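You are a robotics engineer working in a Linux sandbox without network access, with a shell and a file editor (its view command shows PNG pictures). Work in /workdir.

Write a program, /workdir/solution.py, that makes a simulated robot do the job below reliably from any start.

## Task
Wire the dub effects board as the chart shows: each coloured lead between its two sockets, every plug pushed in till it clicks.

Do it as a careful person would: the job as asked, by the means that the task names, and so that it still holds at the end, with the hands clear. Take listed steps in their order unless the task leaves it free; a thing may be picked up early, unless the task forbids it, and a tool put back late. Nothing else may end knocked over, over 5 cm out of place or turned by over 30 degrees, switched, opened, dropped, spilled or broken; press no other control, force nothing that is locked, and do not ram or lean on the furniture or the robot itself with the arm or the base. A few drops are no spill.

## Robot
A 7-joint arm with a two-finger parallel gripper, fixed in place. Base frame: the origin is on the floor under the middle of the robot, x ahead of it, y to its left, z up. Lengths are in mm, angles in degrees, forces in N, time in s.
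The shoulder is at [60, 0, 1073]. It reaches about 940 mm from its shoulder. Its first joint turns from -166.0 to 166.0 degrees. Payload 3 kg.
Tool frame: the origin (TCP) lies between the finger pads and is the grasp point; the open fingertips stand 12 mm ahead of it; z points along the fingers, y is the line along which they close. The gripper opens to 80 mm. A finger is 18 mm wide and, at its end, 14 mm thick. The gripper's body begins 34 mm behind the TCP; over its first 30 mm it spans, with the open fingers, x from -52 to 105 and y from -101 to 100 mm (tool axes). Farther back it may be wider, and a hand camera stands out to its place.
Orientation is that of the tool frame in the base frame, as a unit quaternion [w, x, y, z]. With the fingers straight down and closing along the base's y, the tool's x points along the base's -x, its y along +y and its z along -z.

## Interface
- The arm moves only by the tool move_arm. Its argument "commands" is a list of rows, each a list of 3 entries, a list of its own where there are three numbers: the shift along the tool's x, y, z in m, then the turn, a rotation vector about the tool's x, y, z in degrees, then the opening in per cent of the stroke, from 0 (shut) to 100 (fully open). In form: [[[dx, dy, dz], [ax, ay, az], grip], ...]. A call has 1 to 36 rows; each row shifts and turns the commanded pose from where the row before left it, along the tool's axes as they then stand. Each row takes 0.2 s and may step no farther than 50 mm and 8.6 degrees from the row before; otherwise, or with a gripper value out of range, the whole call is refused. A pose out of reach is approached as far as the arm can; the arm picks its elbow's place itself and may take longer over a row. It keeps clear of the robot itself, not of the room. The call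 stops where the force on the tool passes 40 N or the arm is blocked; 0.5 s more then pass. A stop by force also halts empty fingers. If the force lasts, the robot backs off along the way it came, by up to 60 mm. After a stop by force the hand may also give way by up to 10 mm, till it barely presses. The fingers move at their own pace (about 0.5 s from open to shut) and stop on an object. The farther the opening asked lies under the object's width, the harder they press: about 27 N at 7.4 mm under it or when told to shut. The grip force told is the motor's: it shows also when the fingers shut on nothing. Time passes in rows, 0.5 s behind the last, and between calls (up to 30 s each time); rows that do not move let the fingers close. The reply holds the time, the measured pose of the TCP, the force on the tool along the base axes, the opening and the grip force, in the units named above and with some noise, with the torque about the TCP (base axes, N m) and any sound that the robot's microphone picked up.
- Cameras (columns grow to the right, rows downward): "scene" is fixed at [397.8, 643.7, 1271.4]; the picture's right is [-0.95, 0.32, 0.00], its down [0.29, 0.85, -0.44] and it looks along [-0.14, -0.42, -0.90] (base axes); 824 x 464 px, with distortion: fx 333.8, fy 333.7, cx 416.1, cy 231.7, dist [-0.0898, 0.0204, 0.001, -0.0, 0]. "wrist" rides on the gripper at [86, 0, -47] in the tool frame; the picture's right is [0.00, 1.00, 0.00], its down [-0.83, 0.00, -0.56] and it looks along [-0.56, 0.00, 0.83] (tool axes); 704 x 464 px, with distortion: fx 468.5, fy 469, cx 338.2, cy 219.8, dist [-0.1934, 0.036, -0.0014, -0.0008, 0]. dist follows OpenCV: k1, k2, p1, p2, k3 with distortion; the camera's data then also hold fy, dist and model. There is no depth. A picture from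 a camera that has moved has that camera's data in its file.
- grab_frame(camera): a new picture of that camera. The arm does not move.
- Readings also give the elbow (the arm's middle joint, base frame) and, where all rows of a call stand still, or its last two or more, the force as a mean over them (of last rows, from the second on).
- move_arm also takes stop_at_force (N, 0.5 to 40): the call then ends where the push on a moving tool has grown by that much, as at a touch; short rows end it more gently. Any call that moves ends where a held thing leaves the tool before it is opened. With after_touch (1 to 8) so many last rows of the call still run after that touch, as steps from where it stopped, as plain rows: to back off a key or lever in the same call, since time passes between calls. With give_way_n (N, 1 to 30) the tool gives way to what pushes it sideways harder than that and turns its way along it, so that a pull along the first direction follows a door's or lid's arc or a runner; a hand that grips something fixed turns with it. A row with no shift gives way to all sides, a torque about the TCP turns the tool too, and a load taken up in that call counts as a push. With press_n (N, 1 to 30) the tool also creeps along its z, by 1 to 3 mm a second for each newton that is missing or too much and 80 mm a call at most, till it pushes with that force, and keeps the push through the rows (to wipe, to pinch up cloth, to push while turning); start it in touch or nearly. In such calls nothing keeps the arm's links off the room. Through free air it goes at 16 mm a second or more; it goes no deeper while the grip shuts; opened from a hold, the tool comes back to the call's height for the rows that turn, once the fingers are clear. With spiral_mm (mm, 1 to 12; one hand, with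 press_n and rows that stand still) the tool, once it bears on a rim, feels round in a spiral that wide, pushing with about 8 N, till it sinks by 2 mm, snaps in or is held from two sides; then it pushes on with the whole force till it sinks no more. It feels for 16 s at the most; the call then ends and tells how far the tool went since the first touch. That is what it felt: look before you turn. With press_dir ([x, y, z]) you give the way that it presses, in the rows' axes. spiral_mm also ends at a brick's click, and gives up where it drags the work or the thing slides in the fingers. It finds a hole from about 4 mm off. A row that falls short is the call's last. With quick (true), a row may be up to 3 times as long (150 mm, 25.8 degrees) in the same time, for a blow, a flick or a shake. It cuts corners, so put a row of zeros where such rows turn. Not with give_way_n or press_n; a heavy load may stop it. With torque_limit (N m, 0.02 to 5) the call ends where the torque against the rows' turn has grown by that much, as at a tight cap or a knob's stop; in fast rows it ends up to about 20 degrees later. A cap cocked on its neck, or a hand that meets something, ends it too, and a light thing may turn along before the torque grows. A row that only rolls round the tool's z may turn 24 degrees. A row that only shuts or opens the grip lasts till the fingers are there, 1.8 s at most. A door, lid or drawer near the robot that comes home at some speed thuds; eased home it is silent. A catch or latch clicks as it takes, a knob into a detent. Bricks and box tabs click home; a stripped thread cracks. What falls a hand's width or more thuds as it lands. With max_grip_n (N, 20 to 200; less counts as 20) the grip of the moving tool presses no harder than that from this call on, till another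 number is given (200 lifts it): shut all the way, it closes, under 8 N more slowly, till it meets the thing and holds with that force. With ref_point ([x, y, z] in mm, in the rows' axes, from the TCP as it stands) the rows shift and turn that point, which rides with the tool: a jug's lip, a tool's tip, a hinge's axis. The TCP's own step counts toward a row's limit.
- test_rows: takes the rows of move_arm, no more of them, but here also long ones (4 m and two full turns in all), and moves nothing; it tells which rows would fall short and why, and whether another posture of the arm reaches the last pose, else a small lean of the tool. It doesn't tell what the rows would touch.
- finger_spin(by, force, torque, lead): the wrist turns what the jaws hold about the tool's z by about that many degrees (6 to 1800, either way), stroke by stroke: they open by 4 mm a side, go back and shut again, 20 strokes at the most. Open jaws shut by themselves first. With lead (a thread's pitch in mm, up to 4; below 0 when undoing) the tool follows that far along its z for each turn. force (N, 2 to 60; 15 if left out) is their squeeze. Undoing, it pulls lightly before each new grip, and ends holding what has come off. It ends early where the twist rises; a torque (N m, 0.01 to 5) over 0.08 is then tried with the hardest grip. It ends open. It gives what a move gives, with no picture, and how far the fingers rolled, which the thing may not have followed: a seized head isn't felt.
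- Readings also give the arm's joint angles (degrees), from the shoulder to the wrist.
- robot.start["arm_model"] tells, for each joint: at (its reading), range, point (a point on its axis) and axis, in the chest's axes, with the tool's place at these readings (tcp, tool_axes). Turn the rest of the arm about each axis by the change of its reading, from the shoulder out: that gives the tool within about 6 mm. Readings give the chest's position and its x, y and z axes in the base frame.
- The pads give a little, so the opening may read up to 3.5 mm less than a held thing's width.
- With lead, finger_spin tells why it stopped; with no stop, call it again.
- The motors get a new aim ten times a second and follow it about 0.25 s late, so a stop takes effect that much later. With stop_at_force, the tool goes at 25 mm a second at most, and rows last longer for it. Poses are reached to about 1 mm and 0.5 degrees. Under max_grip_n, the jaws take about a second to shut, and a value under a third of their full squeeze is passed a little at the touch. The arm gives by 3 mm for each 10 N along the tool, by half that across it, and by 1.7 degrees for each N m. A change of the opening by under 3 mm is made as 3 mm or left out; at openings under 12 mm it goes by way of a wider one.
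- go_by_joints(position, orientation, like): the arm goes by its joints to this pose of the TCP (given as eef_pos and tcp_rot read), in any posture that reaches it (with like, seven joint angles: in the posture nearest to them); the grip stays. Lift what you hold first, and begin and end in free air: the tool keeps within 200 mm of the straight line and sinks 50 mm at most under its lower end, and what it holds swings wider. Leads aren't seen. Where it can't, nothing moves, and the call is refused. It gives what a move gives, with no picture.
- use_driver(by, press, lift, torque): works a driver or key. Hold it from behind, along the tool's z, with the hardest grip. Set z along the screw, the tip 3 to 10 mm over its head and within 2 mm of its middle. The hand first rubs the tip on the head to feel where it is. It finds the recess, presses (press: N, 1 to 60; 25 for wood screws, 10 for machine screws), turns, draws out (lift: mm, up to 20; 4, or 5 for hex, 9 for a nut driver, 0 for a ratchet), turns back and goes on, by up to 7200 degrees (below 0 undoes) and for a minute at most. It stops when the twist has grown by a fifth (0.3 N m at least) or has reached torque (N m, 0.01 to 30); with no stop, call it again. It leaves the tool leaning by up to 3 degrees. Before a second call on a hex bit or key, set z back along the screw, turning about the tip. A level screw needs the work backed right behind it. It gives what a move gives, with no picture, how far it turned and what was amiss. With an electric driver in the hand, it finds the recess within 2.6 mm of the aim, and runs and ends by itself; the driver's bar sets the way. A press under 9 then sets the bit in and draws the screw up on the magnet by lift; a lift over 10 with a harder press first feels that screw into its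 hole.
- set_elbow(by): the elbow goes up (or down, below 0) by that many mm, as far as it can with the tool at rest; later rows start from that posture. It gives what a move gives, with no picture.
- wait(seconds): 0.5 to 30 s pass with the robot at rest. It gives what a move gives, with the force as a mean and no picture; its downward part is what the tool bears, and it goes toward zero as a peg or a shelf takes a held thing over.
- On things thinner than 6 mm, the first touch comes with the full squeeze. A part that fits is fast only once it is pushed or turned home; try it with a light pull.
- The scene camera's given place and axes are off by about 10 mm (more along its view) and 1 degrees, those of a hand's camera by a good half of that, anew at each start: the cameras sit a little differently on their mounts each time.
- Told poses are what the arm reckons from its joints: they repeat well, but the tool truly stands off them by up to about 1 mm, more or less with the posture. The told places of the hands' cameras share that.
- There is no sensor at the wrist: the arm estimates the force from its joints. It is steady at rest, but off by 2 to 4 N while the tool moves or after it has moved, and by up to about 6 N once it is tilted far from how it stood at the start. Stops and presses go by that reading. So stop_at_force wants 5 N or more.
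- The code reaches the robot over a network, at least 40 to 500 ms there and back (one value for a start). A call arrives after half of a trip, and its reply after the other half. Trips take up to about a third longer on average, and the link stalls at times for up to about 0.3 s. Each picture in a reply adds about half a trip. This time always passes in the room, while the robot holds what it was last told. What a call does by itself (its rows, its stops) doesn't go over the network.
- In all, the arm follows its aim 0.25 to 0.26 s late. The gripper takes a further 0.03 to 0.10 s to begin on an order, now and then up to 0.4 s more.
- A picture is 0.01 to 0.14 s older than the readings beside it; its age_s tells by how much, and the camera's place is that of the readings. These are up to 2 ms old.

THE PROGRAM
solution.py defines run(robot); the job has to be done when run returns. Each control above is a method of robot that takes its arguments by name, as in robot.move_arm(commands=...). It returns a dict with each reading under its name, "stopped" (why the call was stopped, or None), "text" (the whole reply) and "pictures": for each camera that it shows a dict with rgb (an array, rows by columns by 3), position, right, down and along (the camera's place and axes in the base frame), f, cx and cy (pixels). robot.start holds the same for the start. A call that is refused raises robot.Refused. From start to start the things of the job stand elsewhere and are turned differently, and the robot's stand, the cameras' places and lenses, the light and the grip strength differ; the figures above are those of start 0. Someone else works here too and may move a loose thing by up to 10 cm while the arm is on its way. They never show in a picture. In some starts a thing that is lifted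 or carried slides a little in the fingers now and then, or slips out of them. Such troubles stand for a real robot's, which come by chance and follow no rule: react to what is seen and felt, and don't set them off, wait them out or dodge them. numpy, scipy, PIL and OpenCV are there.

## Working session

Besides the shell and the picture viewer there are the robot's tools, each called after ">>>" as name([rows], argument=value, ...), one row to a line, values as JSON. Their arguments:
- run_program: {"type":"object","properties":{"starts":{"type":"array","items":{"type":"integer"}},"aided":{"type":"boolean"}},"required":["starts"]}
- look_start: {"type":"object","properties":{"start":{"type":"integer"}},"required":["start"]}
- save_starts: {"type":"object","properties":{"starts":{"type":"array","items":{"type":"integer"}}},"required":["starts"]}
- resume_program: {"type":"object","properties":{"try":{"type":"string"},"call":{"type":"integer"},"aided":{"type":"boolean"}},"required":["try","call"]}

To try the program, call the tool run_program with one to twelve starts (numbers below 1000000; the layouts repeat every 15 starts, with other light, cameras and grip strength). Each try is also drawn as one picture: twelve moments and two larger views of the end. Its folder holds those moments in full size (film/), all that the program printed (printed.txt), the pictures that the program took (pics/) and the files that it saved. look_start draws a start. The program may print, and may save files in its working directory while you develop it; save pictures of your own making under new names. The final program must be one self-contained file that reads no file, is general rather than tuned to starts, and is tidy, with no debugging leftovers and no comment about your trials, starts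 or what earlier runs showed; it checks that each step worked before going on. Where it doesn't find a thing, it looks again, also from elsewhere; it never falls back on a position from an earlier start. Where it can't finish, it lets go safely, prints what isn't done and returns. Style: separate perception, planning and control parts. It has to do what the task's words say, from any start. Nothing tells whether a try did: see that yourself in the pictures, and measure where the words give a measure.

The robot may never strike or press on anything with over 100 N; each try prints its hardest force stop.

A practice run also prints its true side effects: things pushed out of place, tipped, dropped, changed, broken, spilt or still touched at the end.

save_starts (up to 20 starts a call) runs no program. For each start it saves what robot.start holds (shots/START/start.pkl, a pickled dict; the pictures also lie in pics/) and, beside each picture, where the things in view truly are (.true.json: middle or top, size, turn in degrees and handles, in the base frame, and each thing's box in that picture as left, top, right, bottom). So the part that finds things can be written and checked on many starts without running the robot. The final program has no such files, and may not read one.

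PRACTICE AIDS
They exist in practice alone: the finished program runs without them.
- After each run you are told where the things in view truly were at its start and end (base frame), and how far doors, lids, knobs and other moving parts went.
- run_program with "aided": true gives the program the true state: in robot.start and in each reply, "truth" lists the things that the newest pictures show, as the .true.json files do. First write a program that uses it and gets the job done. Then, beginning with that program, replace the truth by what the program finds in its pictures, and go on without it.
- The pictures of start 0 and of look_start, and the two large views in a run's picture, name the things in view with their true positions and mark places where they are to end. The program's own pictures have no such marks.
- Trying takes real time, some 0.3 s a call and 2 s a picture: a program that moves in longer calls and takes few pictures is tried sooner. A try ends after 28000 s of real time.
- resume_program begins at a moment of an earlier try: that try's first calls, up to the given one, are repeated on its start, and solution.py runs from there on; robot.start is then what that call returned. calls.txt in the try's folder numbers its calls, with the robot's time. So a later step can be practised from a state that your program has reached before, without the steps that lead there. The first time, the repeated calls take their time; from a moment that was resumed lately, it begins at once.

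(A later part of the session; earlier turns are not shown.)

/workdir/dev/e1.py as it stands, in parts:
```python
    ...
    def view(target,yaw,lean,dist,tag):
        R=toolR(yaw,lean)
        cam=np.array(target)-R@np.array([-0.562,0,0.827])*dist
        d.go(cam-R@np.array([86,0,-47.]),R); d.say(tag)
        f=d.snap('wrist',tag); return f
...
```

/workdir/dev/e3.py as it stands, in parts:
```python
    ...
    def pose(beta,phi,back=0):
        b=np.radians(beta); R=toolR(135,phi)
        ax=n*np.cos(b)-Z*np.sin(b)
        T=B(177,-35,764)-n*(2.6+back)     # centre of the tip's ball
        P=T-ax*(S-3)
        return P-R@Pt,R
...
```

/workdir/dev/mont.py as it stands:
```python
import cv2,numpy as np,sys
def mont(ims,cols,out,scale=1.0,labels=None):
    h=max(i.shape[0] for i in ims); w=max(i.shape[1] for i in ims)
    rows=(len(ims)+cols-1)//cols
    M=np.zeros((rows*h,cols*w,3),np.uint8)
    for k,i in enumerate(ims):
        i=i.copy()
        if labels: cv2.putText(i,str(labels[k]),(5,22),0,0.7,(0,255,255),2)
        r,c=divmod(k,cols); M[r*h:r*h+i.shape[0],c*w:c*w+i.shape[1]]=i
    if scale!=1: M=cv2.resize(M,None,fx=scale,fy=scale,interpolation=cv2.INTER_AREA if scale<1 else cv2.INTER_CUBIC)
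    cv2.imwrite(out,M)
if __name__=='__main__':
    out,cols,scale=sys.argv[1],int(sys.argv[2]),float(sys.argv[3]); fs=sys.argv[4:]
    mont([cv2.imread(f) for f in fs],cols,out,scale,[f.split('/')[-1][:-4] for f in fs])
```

View /workdir/tmp/a.png

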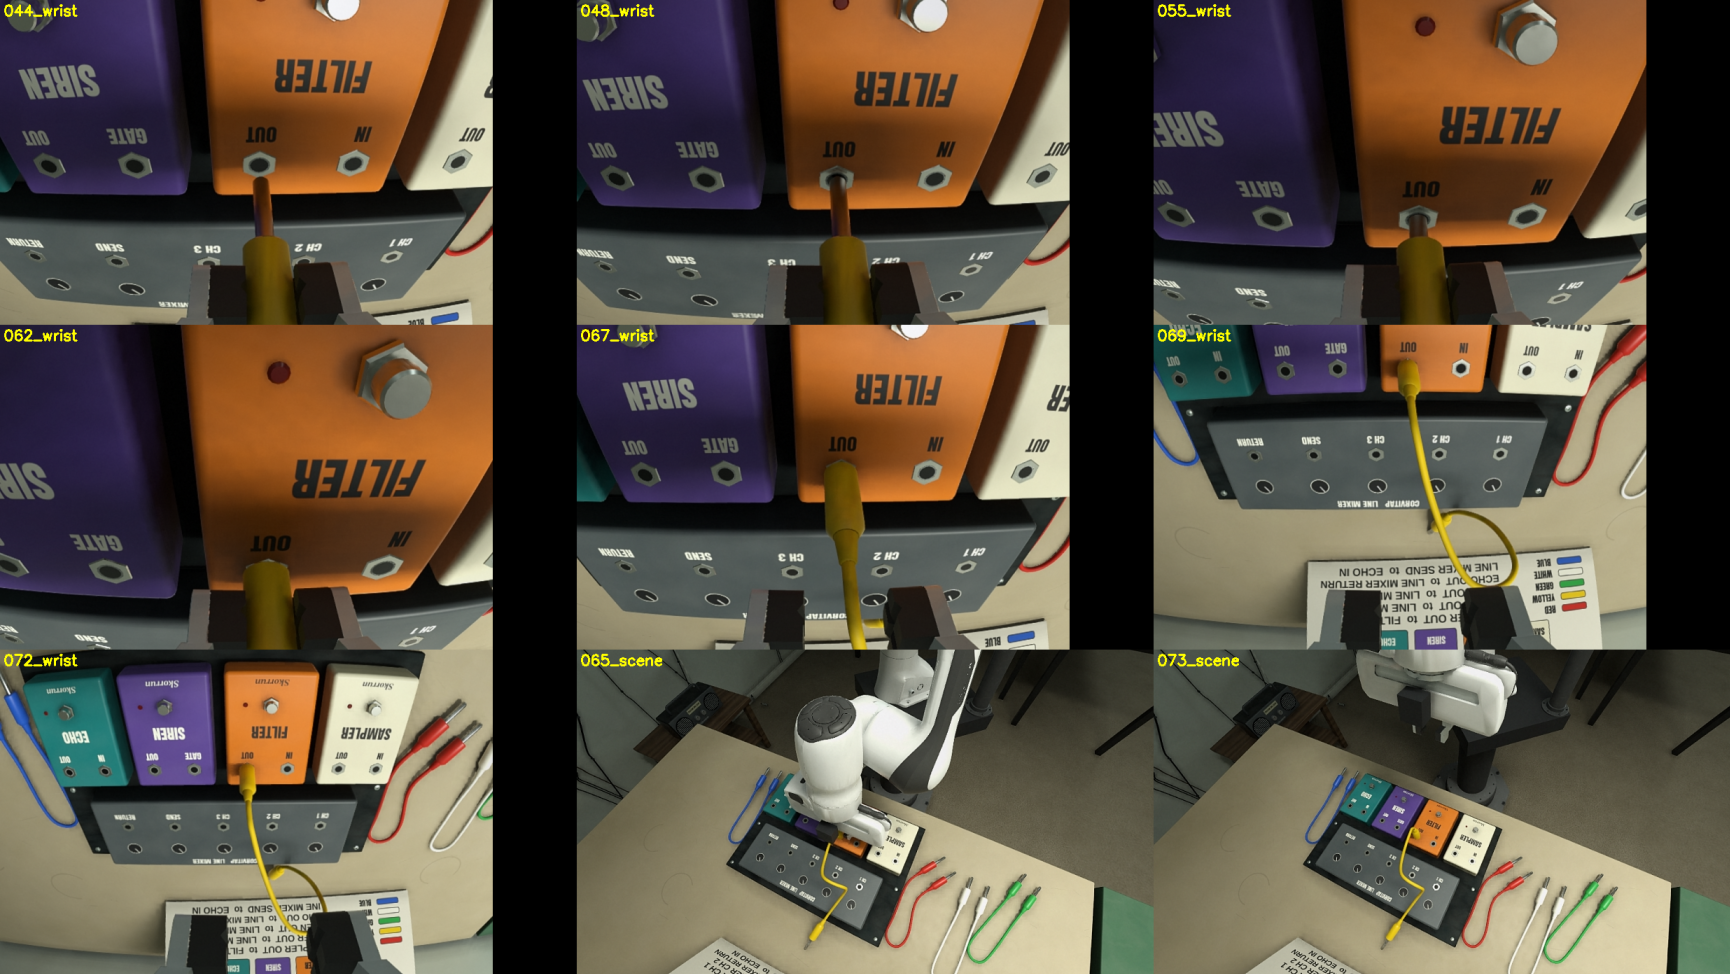

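>>> save_starts(starts=[15,16,17,18,19,20,21,22,23,24,25,26,27,28,29,30,31,32,33,34])

```text
shots/15: start.pkl, pics/000_scene.true.json, pics/000_wrist.true.json
shots/16: start.pkl, pics/000_scene.true.json, pics/000_wrist.true.json
shots/17: start.pkl, pics/000_scene.true.json, pics/000_wrist.true.json
shots/18: start.pkl, pics/000_scene.true.json, pics/000_wrist.true.json
shots/19: start.pkl, pics/000_scene.true.json, pics/000_wrist.true.json
shots/20: start.pkl, pics/000_scene.true.json, pics/000_wrist.true.json
shots/21: start.pkl, pics/000_scene.true.json, pics/000_wrist.true.json
shots/22: start.pkl, pics/000_scene.true.json, pics/000_wrist.true.json
shots/23: start.pkl, pics/000_scene.true.json, pics/000_wrist.true.json
shots/24: start.pkl, pics/000_scene.true.json, pics/000_wrist.true.json
shots/25: start.pkl, pics/000_scene.true.json, pics/000_wrist.true.json
shots/26: start.pkl, pics/000_scene.true.json, pics/000_wrist.true.json
shots/27: start.pkl, pics/000_scene.true.json, pics/000_wrist.true.json
shots/28: start.pkl, pics/000_scene.true.json, pics/000_wrist.true.json
shots/29: start.pkl, pics/000_scene.true.json, pics/000_wrist.true.json
shots/30: start.pkl, pics/000_scene.true.json, pics/000_wrist.true.json
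shots/31: start.pkl, pics/000_scene.true.json, pics/000_wrist.true.json
shots/32: start.pkl, pics/000_scene.true.json, pics/000_wrist.true.json
shots/33: start.pkl, pics/000_scene.true.json, pics/000_wrist.true.json
shots/34: start.pkl, pics/000_scene.true.json, pics/000_wrist.true.json
```

```bash
cd /workdir; python3 dev/mont.py tmp/a.png 5 0.5 $(for s in $(seq 15 34); do echo shots/$s/pics/000_wrist.png; done); python3 -c "
import pickle
for s in range(15,35):
    d=pickle.load(open(f'shots/{s}/start.pkl','rb')); w=d['pictures']['wrist']; c=d['pictures']['scene']
    print(s,d['eef_pos'],w['f'],w['cx'],w['rgb'].shape,c['f'],c['position'])
" | head -8
```

```text
15 [-35.9, 409.1, 971.0] 468.5 338.2 (464, 704, 3) 278.3 [ 218.7  647.7 1270. ]
16 [92.2, 382.1, 971.9] 468.5 338.2 (464, 704, 3) 396.1 [ 221.9  645.2 1435.8]
17 [15.8, 415.0, 1061.0] 468.5 338.2 (464, 704, 3) 319.9 [  50.4  646.9 1430.1]
18 [361.4, 427.6, 1031.4] 468.5 338.2 (464, 704, 3) 327.1 [ 222.3 -486.2 1439.2]
19 [480.6, 196.1, 1000.6] 468.5 338.2 (464, 704, 3) 278.3 [ 226.7  649.8 1271.4]
20 [19.8, 441.3, 1012.1] 468.5 338.2 (464, 704, 3) 397.5 [ 397.4  645.6 1430.7]
21 [113.2, 468.9, 1054.2] 468.5 338.2 (464, 704, 3) 344.8 [ 397.7  646.9 1430.3]
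22 [191.3, 351.3, 1021.5] 468.5 338.2 (464, 704, 3) 352.9 [ 397.1 -490.4 1433.6]
```

View /workdir/tmp/a.png

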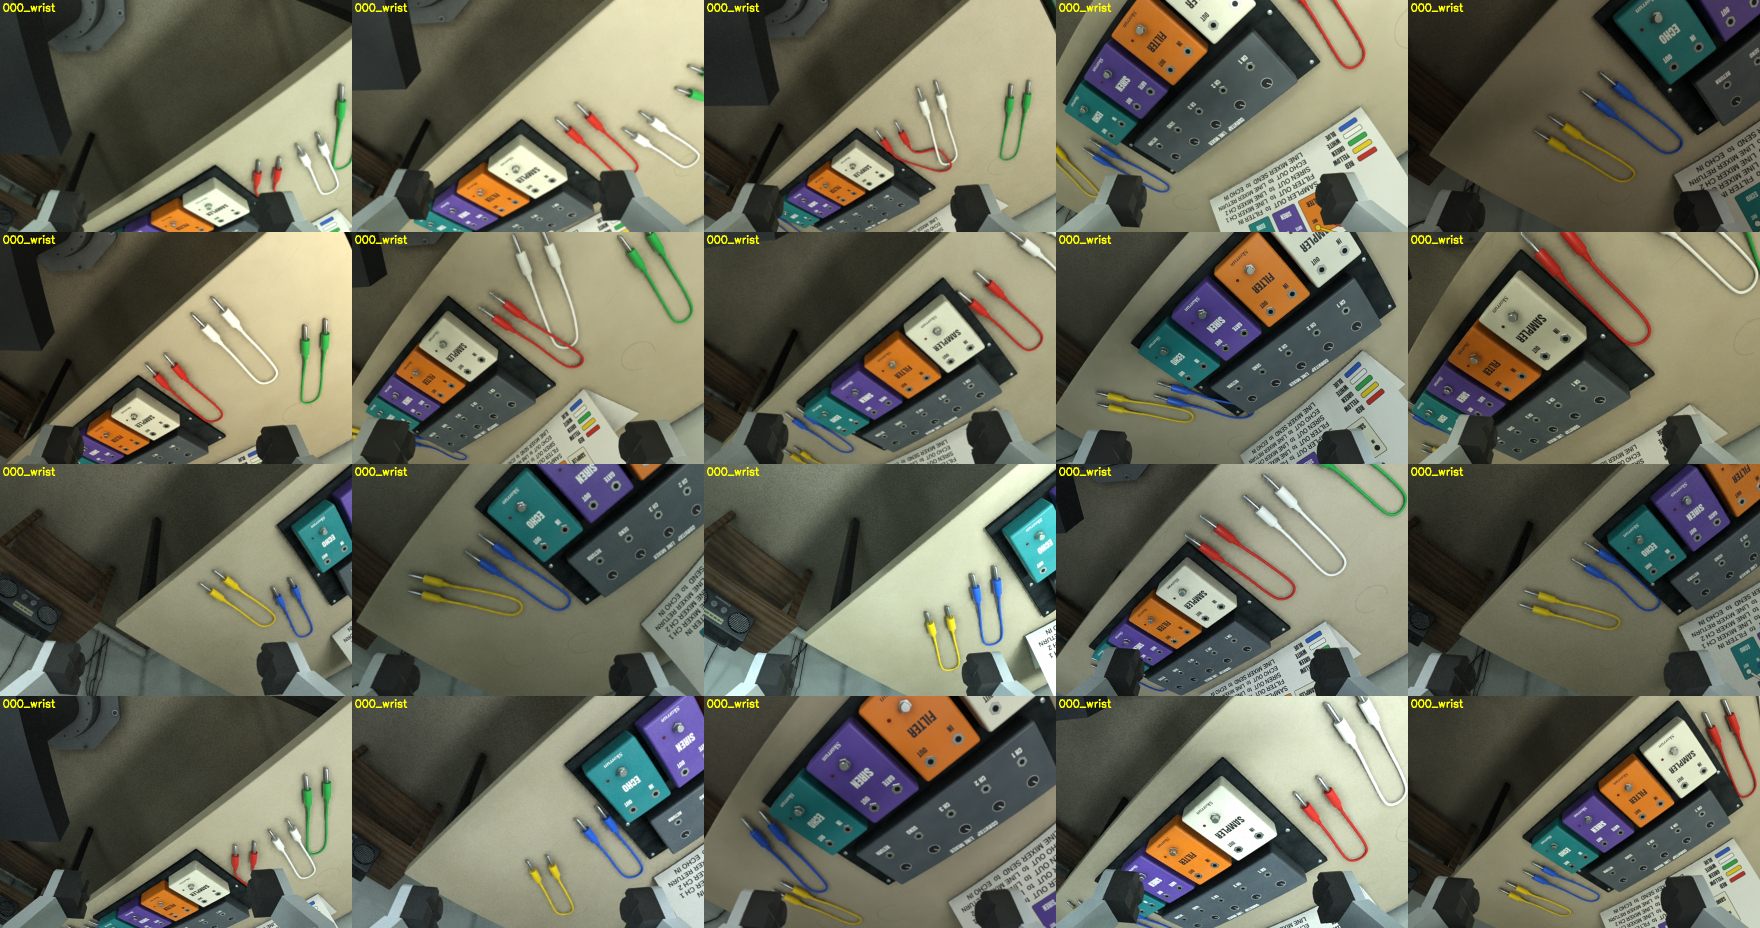

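```bash
cd /workdir; mkdir -p src; cat > src/00_head.py <<'EOF'
"""Wire a dub effects board with five patch leads, as its chart shows.

The plugs lie flat and the sockets face up, and the hand is too bulky to make that quarter turn
with one fixed grip. So each plug is taken from above, swung upright between the finger pads by
easing its tip against the side of a pedal or of the mixer, and then pushed home till it clicks.

Parts: shapes, geometry, perception, planning, control, and the job that ties them together.
Lengths are in mm, angles in degrees, forces in N.
"""
from dataclasses import dataclass

import cv2
import numpy as np
from scipy.optimize import least_squares
from scipy.spatial.transform import Rotation

# ------------------------------------------------------------------------------------- shapes

COLOURS = ("red", "yellow", "green", "white", "blue")

# The board in its own frame: u runs along the pedals' sockets from SAMPLER to ECHO, v from the
# pedals to the mixer, and heights count from the common top of the pedals and the mixer.
SOCKETS = {
    "SAMPLER IN": (-158, 0), "SAMPLER OUT": (-118, 0), "FILTER IN": (-66, 0), "FILTER OUT": (-26, 0),
    "SIREN GATE": (26, 0), "SIREN OUT": (66, 0), "ECHO IN": (118, 0), "ECHO OUT": (158, 0),
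    "CH 1": (-112, 80), "CH 2": (-56, 80), "CH 3": (0, 80), "SEND": (56, 80), "RETURN": (112, 80),
}
DIALS = [(u, 118) for u in (-112, -56, 0, 56, 112)]
PEDAL_U = (-138, -46, 46, 138)
PEDAL_HALF_WIDTH, PEDAL_FRONT, PEDAL_BACK = 39, -97, 19
MIXER_HALF_WIDTH, MIXER_FRONT, MIXER_BACK = 148, 43, 153
PLATE_HALF_WIDTH, PLATE_FRONT, PLATE_BACK, PLATE_TOP = 194, -110, 178, -30
SWITCH_V, SWITCH_RADIUS, SWITCH_HEIGHT = -68, 8, 14
TABLE_TOP = -40
USUAL_TOP_HEIGHT = 770      # where the search for the board begins; the height is then measured

# A plug, as radius over the distance from its tip: pin, barrel, taper, boot.
PIN_LENGTH, PIN_RADIUS = 30.0, 3.17
BARREL_END, BARREL_RADIUS = 62.0, 7.5
PLUG_LENGTH = 78.0
CORD_RADIUS, CORD_LENGTH = 2.4, 300.0

# The hand camera's nominal place and axes (right, down, along) in the tool frame.
CAMERA_AT = np.array([86.0, 0.0, -47.0])
CAMERA_AXES = np.array([[0.0, -0.827, -0.562], [1.0, 0.0, 0.0], [0.0, -0.562, 0.827]])

UP = np.array([0.0, 0.0, 1.0])

EOF
cat > src/10_geometry.py <<'EOF'

# ----------------------------------------------------------------------------------- geometry

def unit(v):
    v = np.asarray(v, float)
    return v / np.maximum(np.linalg.norm(v, axis=-1, keepdims=True), 1e-12)


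def sind(angle):
    return np.sin(np.radians(angle))


def cosd(angle):
    return np.cos(np.radians(angle))


def wrap(angle):
    return (angle + 180.0) % 360.0 - 180.0


def heading(v):
    return float(np.degrees(np.arctan2(v[1], v[0])))


def level(yaw):
    """The level unit vector with this heading."""
    return np.array([cosd(yaw), sind(yaw), 0.0])


def angle_between(a, b):
    return float(np.degrees(np.arccos(np.clip(unit(a) @ unit(b), -1, 1))))


def turn(axis, angle):
    return Rotation.from_rotvec(unit(axis) * np.radians(angle)).as_matrix()


def tool_axes(yaw, lean=0.0):
    """Fingers down, camera side towards `yaw`; a positive lean lowers the camera side."""
    x = level(yaw)
    return np.column_stack([x, np.cross(-UP, x), -UP]) @ turn([0, 1, 0], -lean)


def normals_of(axis):
    """Two unit vectors at right angles to `axis` and to each other."""
    first = unit(np.cross(axis, UP if abs(axis[2]) < 0.9 else [1.0, 0.0, 0.0]))
    return first, np.cross(axis, first)


@dataclass
class Pose:
    """A place and axes (as columns) in the base frame."""
    at: np.ndarray
    axes: np.ndarray

    def world(self, points):
        return np.asarray(points, float) @ self.axes.T + self.at

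    def local(self, points):
        return (np.asarray(points, float) - self.at) @ self.axes

    def shifted(self, by):
        return Pose(self.at + by, self.axes)


class Board(Pose):
    def __init__(self, origin, yaw):
        super().__init__(np.asarray(origin, float), turn(UP, yaw))
        self.yaw = yaw

    def point(self, u, v, height=0.0):
        return self.world([u, v, height])

    def socket(self, name):
        return self.point(*SOCKETS[name])

    @property
    def table_z(self):
        return self.at[2] + TABLE_TOP


@dataclass
class Plug:
    """A plug's tip, and its axis, which points from the cord to the tip."""
    tip: np.ndarray
    axis: np.ndarray
    score: float = 0.0

    def at(self, s):
        """The point(s) on the axis `s` behind the tip."""
        return self.tip - np.multiply.outer(s, self.axis)

    @property
    def middle(self):
        return self.at((PIN_LENGTH + BARREL_END) / 2)

    def seen_from(self, pose):
        return Plug(pose.local(self.tip), self.axis @ pose.axes, self.score)

    def carried_by(self, pose):
        return Plug(pose.world(self.tip), pose.axes @ self.axis, self.score)

EOF
cat > src/20_view.py <<'EOF'

# ---------------------------------------------------------------------- perception: pictures

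class View:
    """One picture with its camera. `mount` corrects the told place: a shift and a turn (rad)."""

    def __init__(self, picture, mount=np.zeros(6)):
        self.picture = picture
        self.rgb = np.asarray(picture["rgb"])
        left, _, right = np.linalg.svd(np.column_stack([picture[k] for k in ("right", "down", "along")]))
        self.told = Pose(np.array(picture["position"], float), left @ right)
        self.focal = np.array([picture["f"], picture.get("fy", picture["f"])], float)
        self.centre = np.array([picture["cx"], picture["cy"]], float)
        self.dist = np.array(picture.get("dist", np.zeros(5)), float)
        self.remount(mount)

    def remount(self, mount):
        self.at = self.told.world(mount[:3])
        self.axes = self.told.axes @ Rotation.from_rotvec(mount[3:]).as_matrix()
        return self

    def pixels(self, points):
        """Where points show in the picture; those far outside the field land far outside it."""
        local = (np.asarray(points, float) - self.at) @ self.axes
        depth = np.maximum(local[..., 2], 1e-3)
        x, y = local[..., 0] / depth, local[..., 1] / depth
        k1, k2, p1, p2, k3 = self.dist
        r2 = np.minimum(x * x + y * y, 3.0)
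        gain = 1 + r2 * (k1 + r2 * (k2 + r2 * k3))
        bent = np.stack([x * gain + 2 * p1 * x * y + p2 * (r2 + 2 * x * x),
                         y * gain + 2 * p2 * x * y + p1 * (r2 + 2 * y * y)], -1)
        return np.clip(bent * self.focal + self.centre, -9000, 9000)

    def rays(self, pixels):
        matrix = np.array([[self.focal[0], 0, self.centre[0]], [0, self.focal[1], self.centre[1]], [0, 0, 1]])
        flat = cv2.undistortPointsIter(np.asarray(pixels, float).reshape(-1, 1, 2), matrix, self.dist,
                                       None, None, (3, 30, 1e-8)).reshape(-1, 2)
        return unit(np.column_stack([flat, np.ones(len(flat))]) @ self.axes.T)

    def on_level(self, pixels, z):
        rays = self.rays(pixels)
        return self.at + rays * ((z - self.at[2]) / np.minimum(rays[:, 2], -1e-3))[:, None]

    def inside(self, pixels, margin=0):
        height, width = self.rgb.shape[:2]
        return ((pixels[..., 0] >= margin) & (pixels[..., 0] <= width - 1 - margin)
                & (pixels[..., 1] >= margin) & (pixels[..., 1] <= height - 1 - margin))

    def unwarp(self, image, points):
        """The image's values at a grid of points in space."""
        return sample(image, self.pixels(points))


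def sample(image, pixels, outside=0.0):
    """Interpolated values of an image at an array of pixels of any shape."""
    flat = np.asarray(pixels, np.float32).reshape(-1, 2)
    count = len(flat)
    flat = np.pad(flat, ((0, -count % 1024), (0, 0))).reshape(-1, 1024, 2)
    values = cv2.remap(image, flat, None, cv2.INTER_LINEAR, borderValue=(outside,) * 4)
    return values.reshape((-1,) + image.shape[2:])[:count].reshape(pixels.shape[:-1] + image.shape[2:])


def grid(frame, us, vs, height=0.0):
    """Points of a frame's plane: rows follow `vs`, columns `us`."""
    u, v = np.meshgrid(us, vs)
    return frame.world(np.stack([u, v, np.full_like(u, height, float)], -1))


def ramp(value, low, high):
    return np.clip((value - low) / (high - low), 0.0, 1.0).astype(np.float32)


def hue_sat_value(rgb):
    hsv = cv2.cvtColor(np.asarray(rgb, np.float32) / 255, cv2.COLOR_RGB2HSV)
    return hsv[..., 0], hsv[..., 1], hsv[..., 2]


def near_hue(hue, middle, full, none):
    return ramp(np.abs(wrap(hue - middle)), none, full)

EOF
cat > src/30_board.py <<'EOF'

# --------------------------------------------------------------------- perception: the board

def pedal_colours(rgb):
    """How orange, purple and teal each pixel is: the FILTER, SIREN and ECHO pedals."""
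    hue, sat, value = hue_sat_value(cv2.GaussianBlur(rgb, (0, 0), 0.8))
    lit = ramp(value, 0.04, 0.10)
    return np.dstack([near_hue(hue, 28, 12, 20) * ramp(sat, 0.55, 0.70) * lit,
                      near_hue(hue, 272, 25, 40) * ramp(sat, 0.20, 0.35) * lit,
                      near_hue(hue, 172, 25, 40) * ramp(sat, 0.30, 0.45) * lit])


def spot_board(view, z, near=None):
    """The board's rough pose from its three coloured pedals, and how well they fit (up to 1)."""
    cell, span = (5.0, 900.0) if near is None else (2.0, 320.0)
    middle = np.array([0.0, 0.0, z]) if near is None else np.array([near.at[0], near.at[1], z])
    yaws = np.arange(0, 360, 4.0) if near is None else near.yaw + np.arange(-12, 12.1, 1.0)
    steps = np.arange(-span, span + 1, cell)
    plan = view.unwarp(pedal_colours(view.rgb), grid(Board(middle, 0.0), steps, steps))
    pivot = (len(steps) - 1) / 2
    size = (round(2 * PEDAL_HALF_WIDTH / cell) | 1, round((PEDAL_BACK - PEDAL_FRONT) / cell) | 1)
    pitch = round((PEDAL_U[2] - PEDAL_U[1]) / cell)
    best = (None, -1.0)
    for yaw in yaws:
        turned = cv2.warpAffine(plan, cv2.getRotationMatrix2D((pivot, pivot), yaw, 1.0), plan.shape[:2])
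        cover = cv2.blur(turned, size)
        fit = (np.roll(cover[..., 0], pitch, 1) + cover[..., 1] + np.roll(cover[..., 2], -pitch, 1)) / 3
        row, column = np.unravel_index(np.argmax(fit), fit.shape)
        if fit[row, column] > best[1]:
            origin = Board(middle, yaw).point(steps[column] - PEDAL_U[2], steps[row] - (PEDAL_BACK + PEDAL_FRONT) / 2)
            best = (Board(origin, yaw), float(fit[row, column]))
    return best

EOF
cat > dev/load.py <<'EOF'
import glob,pickle,json,sys
sys.path.insert(0,'/workdir/dev')
from mont import mont
for _f in sorted(glob.glob('/workdir/src/*.py')):
    exec(compile(open(_f).read(),_f,'exec'),globals())
np.set_printoptions(precision=2, suppress=True, linewidth=160)
def bgr(x): return np.ascontiguousarray(x[...,::-1])
EOF
cat > tmp/t4.py <<'EOF'
exec(open('/workdir/dev/load.py').read())
import time
for s in range(35):
    d=pickle.load(open(f'shots/{s}/start.pkl','rb')); t=time.time(); o=f'{s%15} '
    for c in ('scene','wrist'):
        b,f=spot_board(View(d['pictures'][c]),770); o+=f'{c} {b.at[:2].round()} {wrap(b.yaw)} {f:.2f} | '
    print(o,round(time.time()-t,1))
EOF
python3 tmp/t4.py | sort -n
```

```text
0 scene [397. 449.] -44.0 0.87 | wrist [368. 410.] -60.0 0.41 |  0.9
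0 scene [405. 428.] -44.0 0.88 | wrist [368. 427.] -48.0 0.71 |  0.5
0 scene [415. 439.] -44.0 0.88 | wrist [390. 442.] -44.0 0.89 |  1.0
1 scene [410. 332.] -44.0 0.87 | wrist [441. 331.] -48.0 0.53 |  0.8
1 scene [435. 308.] -44.0 0.84 | wrist [431. 326.] -44.0 0.64 |  0.8
1 scene [438. 354.] -44.0 0.88 | wrist [417. 333.] -44.0 0.78 |  1.2
2 scene [438. 333.] -44.0 0.89 | wrist [442. 329.] -44.0 0.84 |  1.1
2 scene [442. 345.] -48.0 0.73 | wrist [437. 335.] -48.0 0.82 |  0.9
2 scene [445. 340.] -44.0 0.89 | wrist [451. 327.] -48.0 0.87 |  0.8
3 scene [428. 308.] -44.0 0.87 | wrist [428. 336.] -44.0 0.86 |  1.0
3 scene [438. 342.] -48.0 0.86 | wrist [438. 333.] -44.0 0.87 |  0.8
3 scene [439. 312.] -44.0 0.88 | wrist [417. 333.] -44.0 0.64 |  0.8
4 scene [398. 414.] -44.0 0.87 | wrist [405. 435.] -44.0 0.34 |  0.7
4 scene [401. 438.] -44.0 0.87 | wrist [391. 428.] -44.0 0.87 |  1.2
4 scene [415. 432.] -44.0 0.73 | wrist [407. 435.] -48.0 0.57 |  0.8
5 scene [435. 344.] -44.0 0.87 | wrist [442. 329.] -44.0 0.59 |  0.7
5 scene [456. 316.] -44.0 0.88 | wrist [437. 321.] -48.0 0.62 |  0.9
6 scene [407. 294.] -44.0 0.86 | wrist [403. 283.] -48.0 0.80 |  0.8
6 scene [414. 300.] -48.0 0.69 | wrist [404. 297.] -44.0 0.86 |  0.8
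7 scene [427. 372.] -44.0 0.86 | wrist [419. 400.] -44.0 0.88 |  0.8
7 scene [451. 411.] -44.0 0.83 | wrist [412. 407.] -44.0 0.71 |  0.8
8 scene [505. 345.] -44.0 0.82 | wrist [509. 327.] -44.0 0.86 |  0.9
8 scene [516. 334.] -44.0 0.88 | wrist [502. 320.] -44.0 0.87 |  0.9
9 scene [304. 352.] -44.0 0.84 | wrist [324. 373.] -44.0 0.77 |  1.0
9 scene [332. 366.] -44.0 0.86 | wrist [326. 369.] -48.0 0.39 |  0.9
10 scene [440. 464.] -44.0 0.89 | wrist [414. 448.] -40.0 0.33 |  0.7
10 scene [461. 457.] -44.0 0.87 | wrist [429. 446.] -44.0 0.50 |  0.6
11 scene [399. 364.] -44.0 0.90 | wrist [410. 361.] -44.0 0.48 |  0.7
11 scene [406. 364.] -44.0 0.86 | wrist [392. 371.] -44.0 0.67 |  1.2
12 scene [468. 436.] -48.0 0.86 | wrist [451. 411.] -44.0 0.44 |  0.8
12 scene [475. 443.] -44.0 0.87 | wrist [465. 411.] -44.0 0.25 |  0.6
13 scene [402. 389.] -44.0 0.80 | wrist [407. 368.] -48.0 0.68 |  0.9
13 scene [417. 361.] -44.0 0.84 | wrist [392. 371.] -44.0 0.63 |  0.4
14 scene [471. 295.] -44.0 0.89 | wrist [504. 321.] -48.0 0.73 |  0.5
14 scene [513. 331.] -44.0 0.89 | wrist [491. 337.] -44.0 0.78 |  1.0
```

```bash
cd /workdir; python3 -c "
import json
for t in json.load(open('shots/13/pics/000_scene.true.json'))['things']:
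    if 'chart' in t['name']: print(t)"
cat > src/70_arm.py <<'EOF'

# ------------------------------------------------------------------------------------ control

class Arm:
    """Moves the tool through poses, keeping track of the pose that it was last told to hold."""

    MOST_ROWS = 36

    def __init__(self, robot):
        self.robot = robot
        self.reading = robot.start
        self.aim = self.pose
        self.opening = min(100.0, self.gap / 0.8)
        self.mount = np.zeros(6)
        self.heard = []

    @property
    def pose(self):
        w, x, y, z = self.reading["tcp_rot"]
        return Pose(np.array(self.reading["eef_pos"], float), Rotation.from_quat([x, y, z, w]).as_matrix())

    @property
    def force(self):
        return np.array(self.reading["contact_force"], float)

    @property
    def gap(self):
        return float(self.reading["finger_gap"])

    def rows(self, poses, step, swing):
        """Rows that lead from the aim through the poses, each with the pose that it ends at."""
        rows, here = [], self.aim
        for goal in poses:
            spin = Rotation.from_matrix(here.axes.T @ goal.axes).as_rotvec()
            count = int(np.ceil(max(np.linalg.norm(goal.at - here.at) / step, np.degrees(np.linalg.norm(spin)) / swing, 1)))
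            shift, spin = (goal.at - here.at) / count, spin / count
            for _ in range(count):
                row = [(shift @ here.axes / 1000).tolist(), np.degrees(spin).tolist(), self.opening]
                here = Pose(here.at + shift, here.axes @ Rotation.from_rotvec(spin).as_matrix())
                rows.append((row, here))
        return rows

    def send(self, rows, **options):
        self.reading = self.robot.move_arm(commands=rows, **options)
        if self.reading.get("heard"):
            self.heard.append(str(self.reading["heard"]))
        return not self.reading["stopped"]

    def move(self, *poses, step=40.0, swing=8.0, **options):
        """Go through the poses; False if something stopped the tool or it fell short."""
        rows = self.rows(poses, step, swing)
        for first in range(0, len(rows), self.MOST_ROWS):
            part = rows[first:first + self.MOST_ROWS]
            ran = self.send([row for row, _ in part], **options)
            self.aim = part[-1][1]
            if not ran or np.linalg.norm(self.pose.at - self.aim.at) > 12:
                self.aim = self.pose
                return False
        return True

    def rest(self, rows=1, **options):
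        return self.send([[[0, 0, 0], [0, 0, 0], self.opening]] * rows, **options)

    def open_to(self, gap):
        self.opening = float(np.clip(gap / 0.8, 0, 100))
        self.rest()

    def look(self, camera="wrist"):
        picture = self.robot.grab_frame(camera=camera)["pictures"][camera]
        return View(picture, self.mount if camera == "wrist" else np.zeros(6))

EOF
cat > dev/rec.py <<'EOF'

import pickle
np.set_printoptions(precision=2, suppress=True, linewidth=200)
class Rec:
    """development recorder"""
    def __init__(s,robot): s.r=robot; s.start=robot.start; s.Refused=robot.Refused; s.log=[]; s.state={k:v for k,v in robot.start.items() if k!='pictures'}; s.tag=''; s.n=0; s.truth=robot.start.get('truth')
    def __getattr__(s,name):
        def call(**kw):
            r=getattr(s.r,name)(**kw); s.n+=1
            if 'eef_pos' in r: s.state={k:v for k,v in r.items() if k not in('pictures','truth','text')}
            if name=='grab_frame':
                s.truth=r.get('truth'); p=dict(r['pictures'][kw['camera']]); p['rgb']=cv2.imencode('.png',p['rgb'])[1]
                s.log.append(dict(tag=s.tag,call=s.n,cam=kw['camera'],pic=p,truth=r.get('truth'),state=s.state))
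            return r
        return call
    def save(s): pickle.dump(s.log,open('log.pkl','wb'))
EOF
cat >> dev/load.py <<'EOF'
def loadlog(run):
    L=pickle.load(open(glob.glob(f'/workdir/runs/{run:03d}_*/log.pkl')[0],'rb'))
    for l in L: l['pic']['rgb']=cv2.imdecode(l['pic']['rgb'],1)
    return L
def toolpose(l):
    w,x,y,z=l['state']['tcp_rot']; return Pose(np.array(l['state']['eef_pos']),Rotation.from_quat([x,y,z,w]).as_matrix())
EOF
cat > dev/e5.py <<'EOF'
def viewpose(target,yaw,lean,dist):
    axes=tool_axes(yaw,lean)
    return Pose(target-axes@(CAMERA_AXES[:,2]*dist+CAMERA_AT),axes)
def run(robot):
    robot=Rec(robot); arm=Arm(robot); arm.opening=100.
    board,f=spot_board(View(robot.start['pictures']['scene']),770)
    inward=board.yaw-90
    def shot(tag,u,v,yaw,lean,dist,h=0):
        p=viewpose(board.point(u,v,h),inward+yaw,lean,dist)
        ok=arm.move(p,p); robot.tag=tag
        print(tag,ok,arm.pose.at-p.at,np.degrees(Rotation.from_matrix(arm.pose.axes.T@p.axes).as_rotvec()),arm.reading['joint angles'])
        return arm.look()
    v=shot('board',0,20,0,-15,350)
    board,f=spot_board(v,770,board); print(board.at,board.yaw,f); inward=board.yaw-90
    shot('board',0,40,0,-28,230)
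    shot('board',-60,40,55,0,260)
    shot('board',0,40,0,14,260)
    shot('board',60,40,-55,0,260)
    shot('leads',340,0,-10,-12,380,-40)
    shot('leads',300,0,-40,0,300,-40)
    shot('chart',0,330,0,32,420,80)
    shot('leads',-350,0,10,-12,400,-40)
    shot('leads',-300,0,40,0,300,-40)
    shot('leads',-430,0,10,0,300,-40)
    robot.save()
EOF
cat src/*.py dev/rec.py dev/e5.py > solution.py
```

```text
{'name': 'patch chart', 'centre': [588.0, 619.0, 863.0], 'size': [420.0, 193.0, 265.0], 'yaw': -43.0, 'tilt': 0, 'foot_top_z': [730.0, 995.0], 'box': [234, 423, 474, 480]}
```

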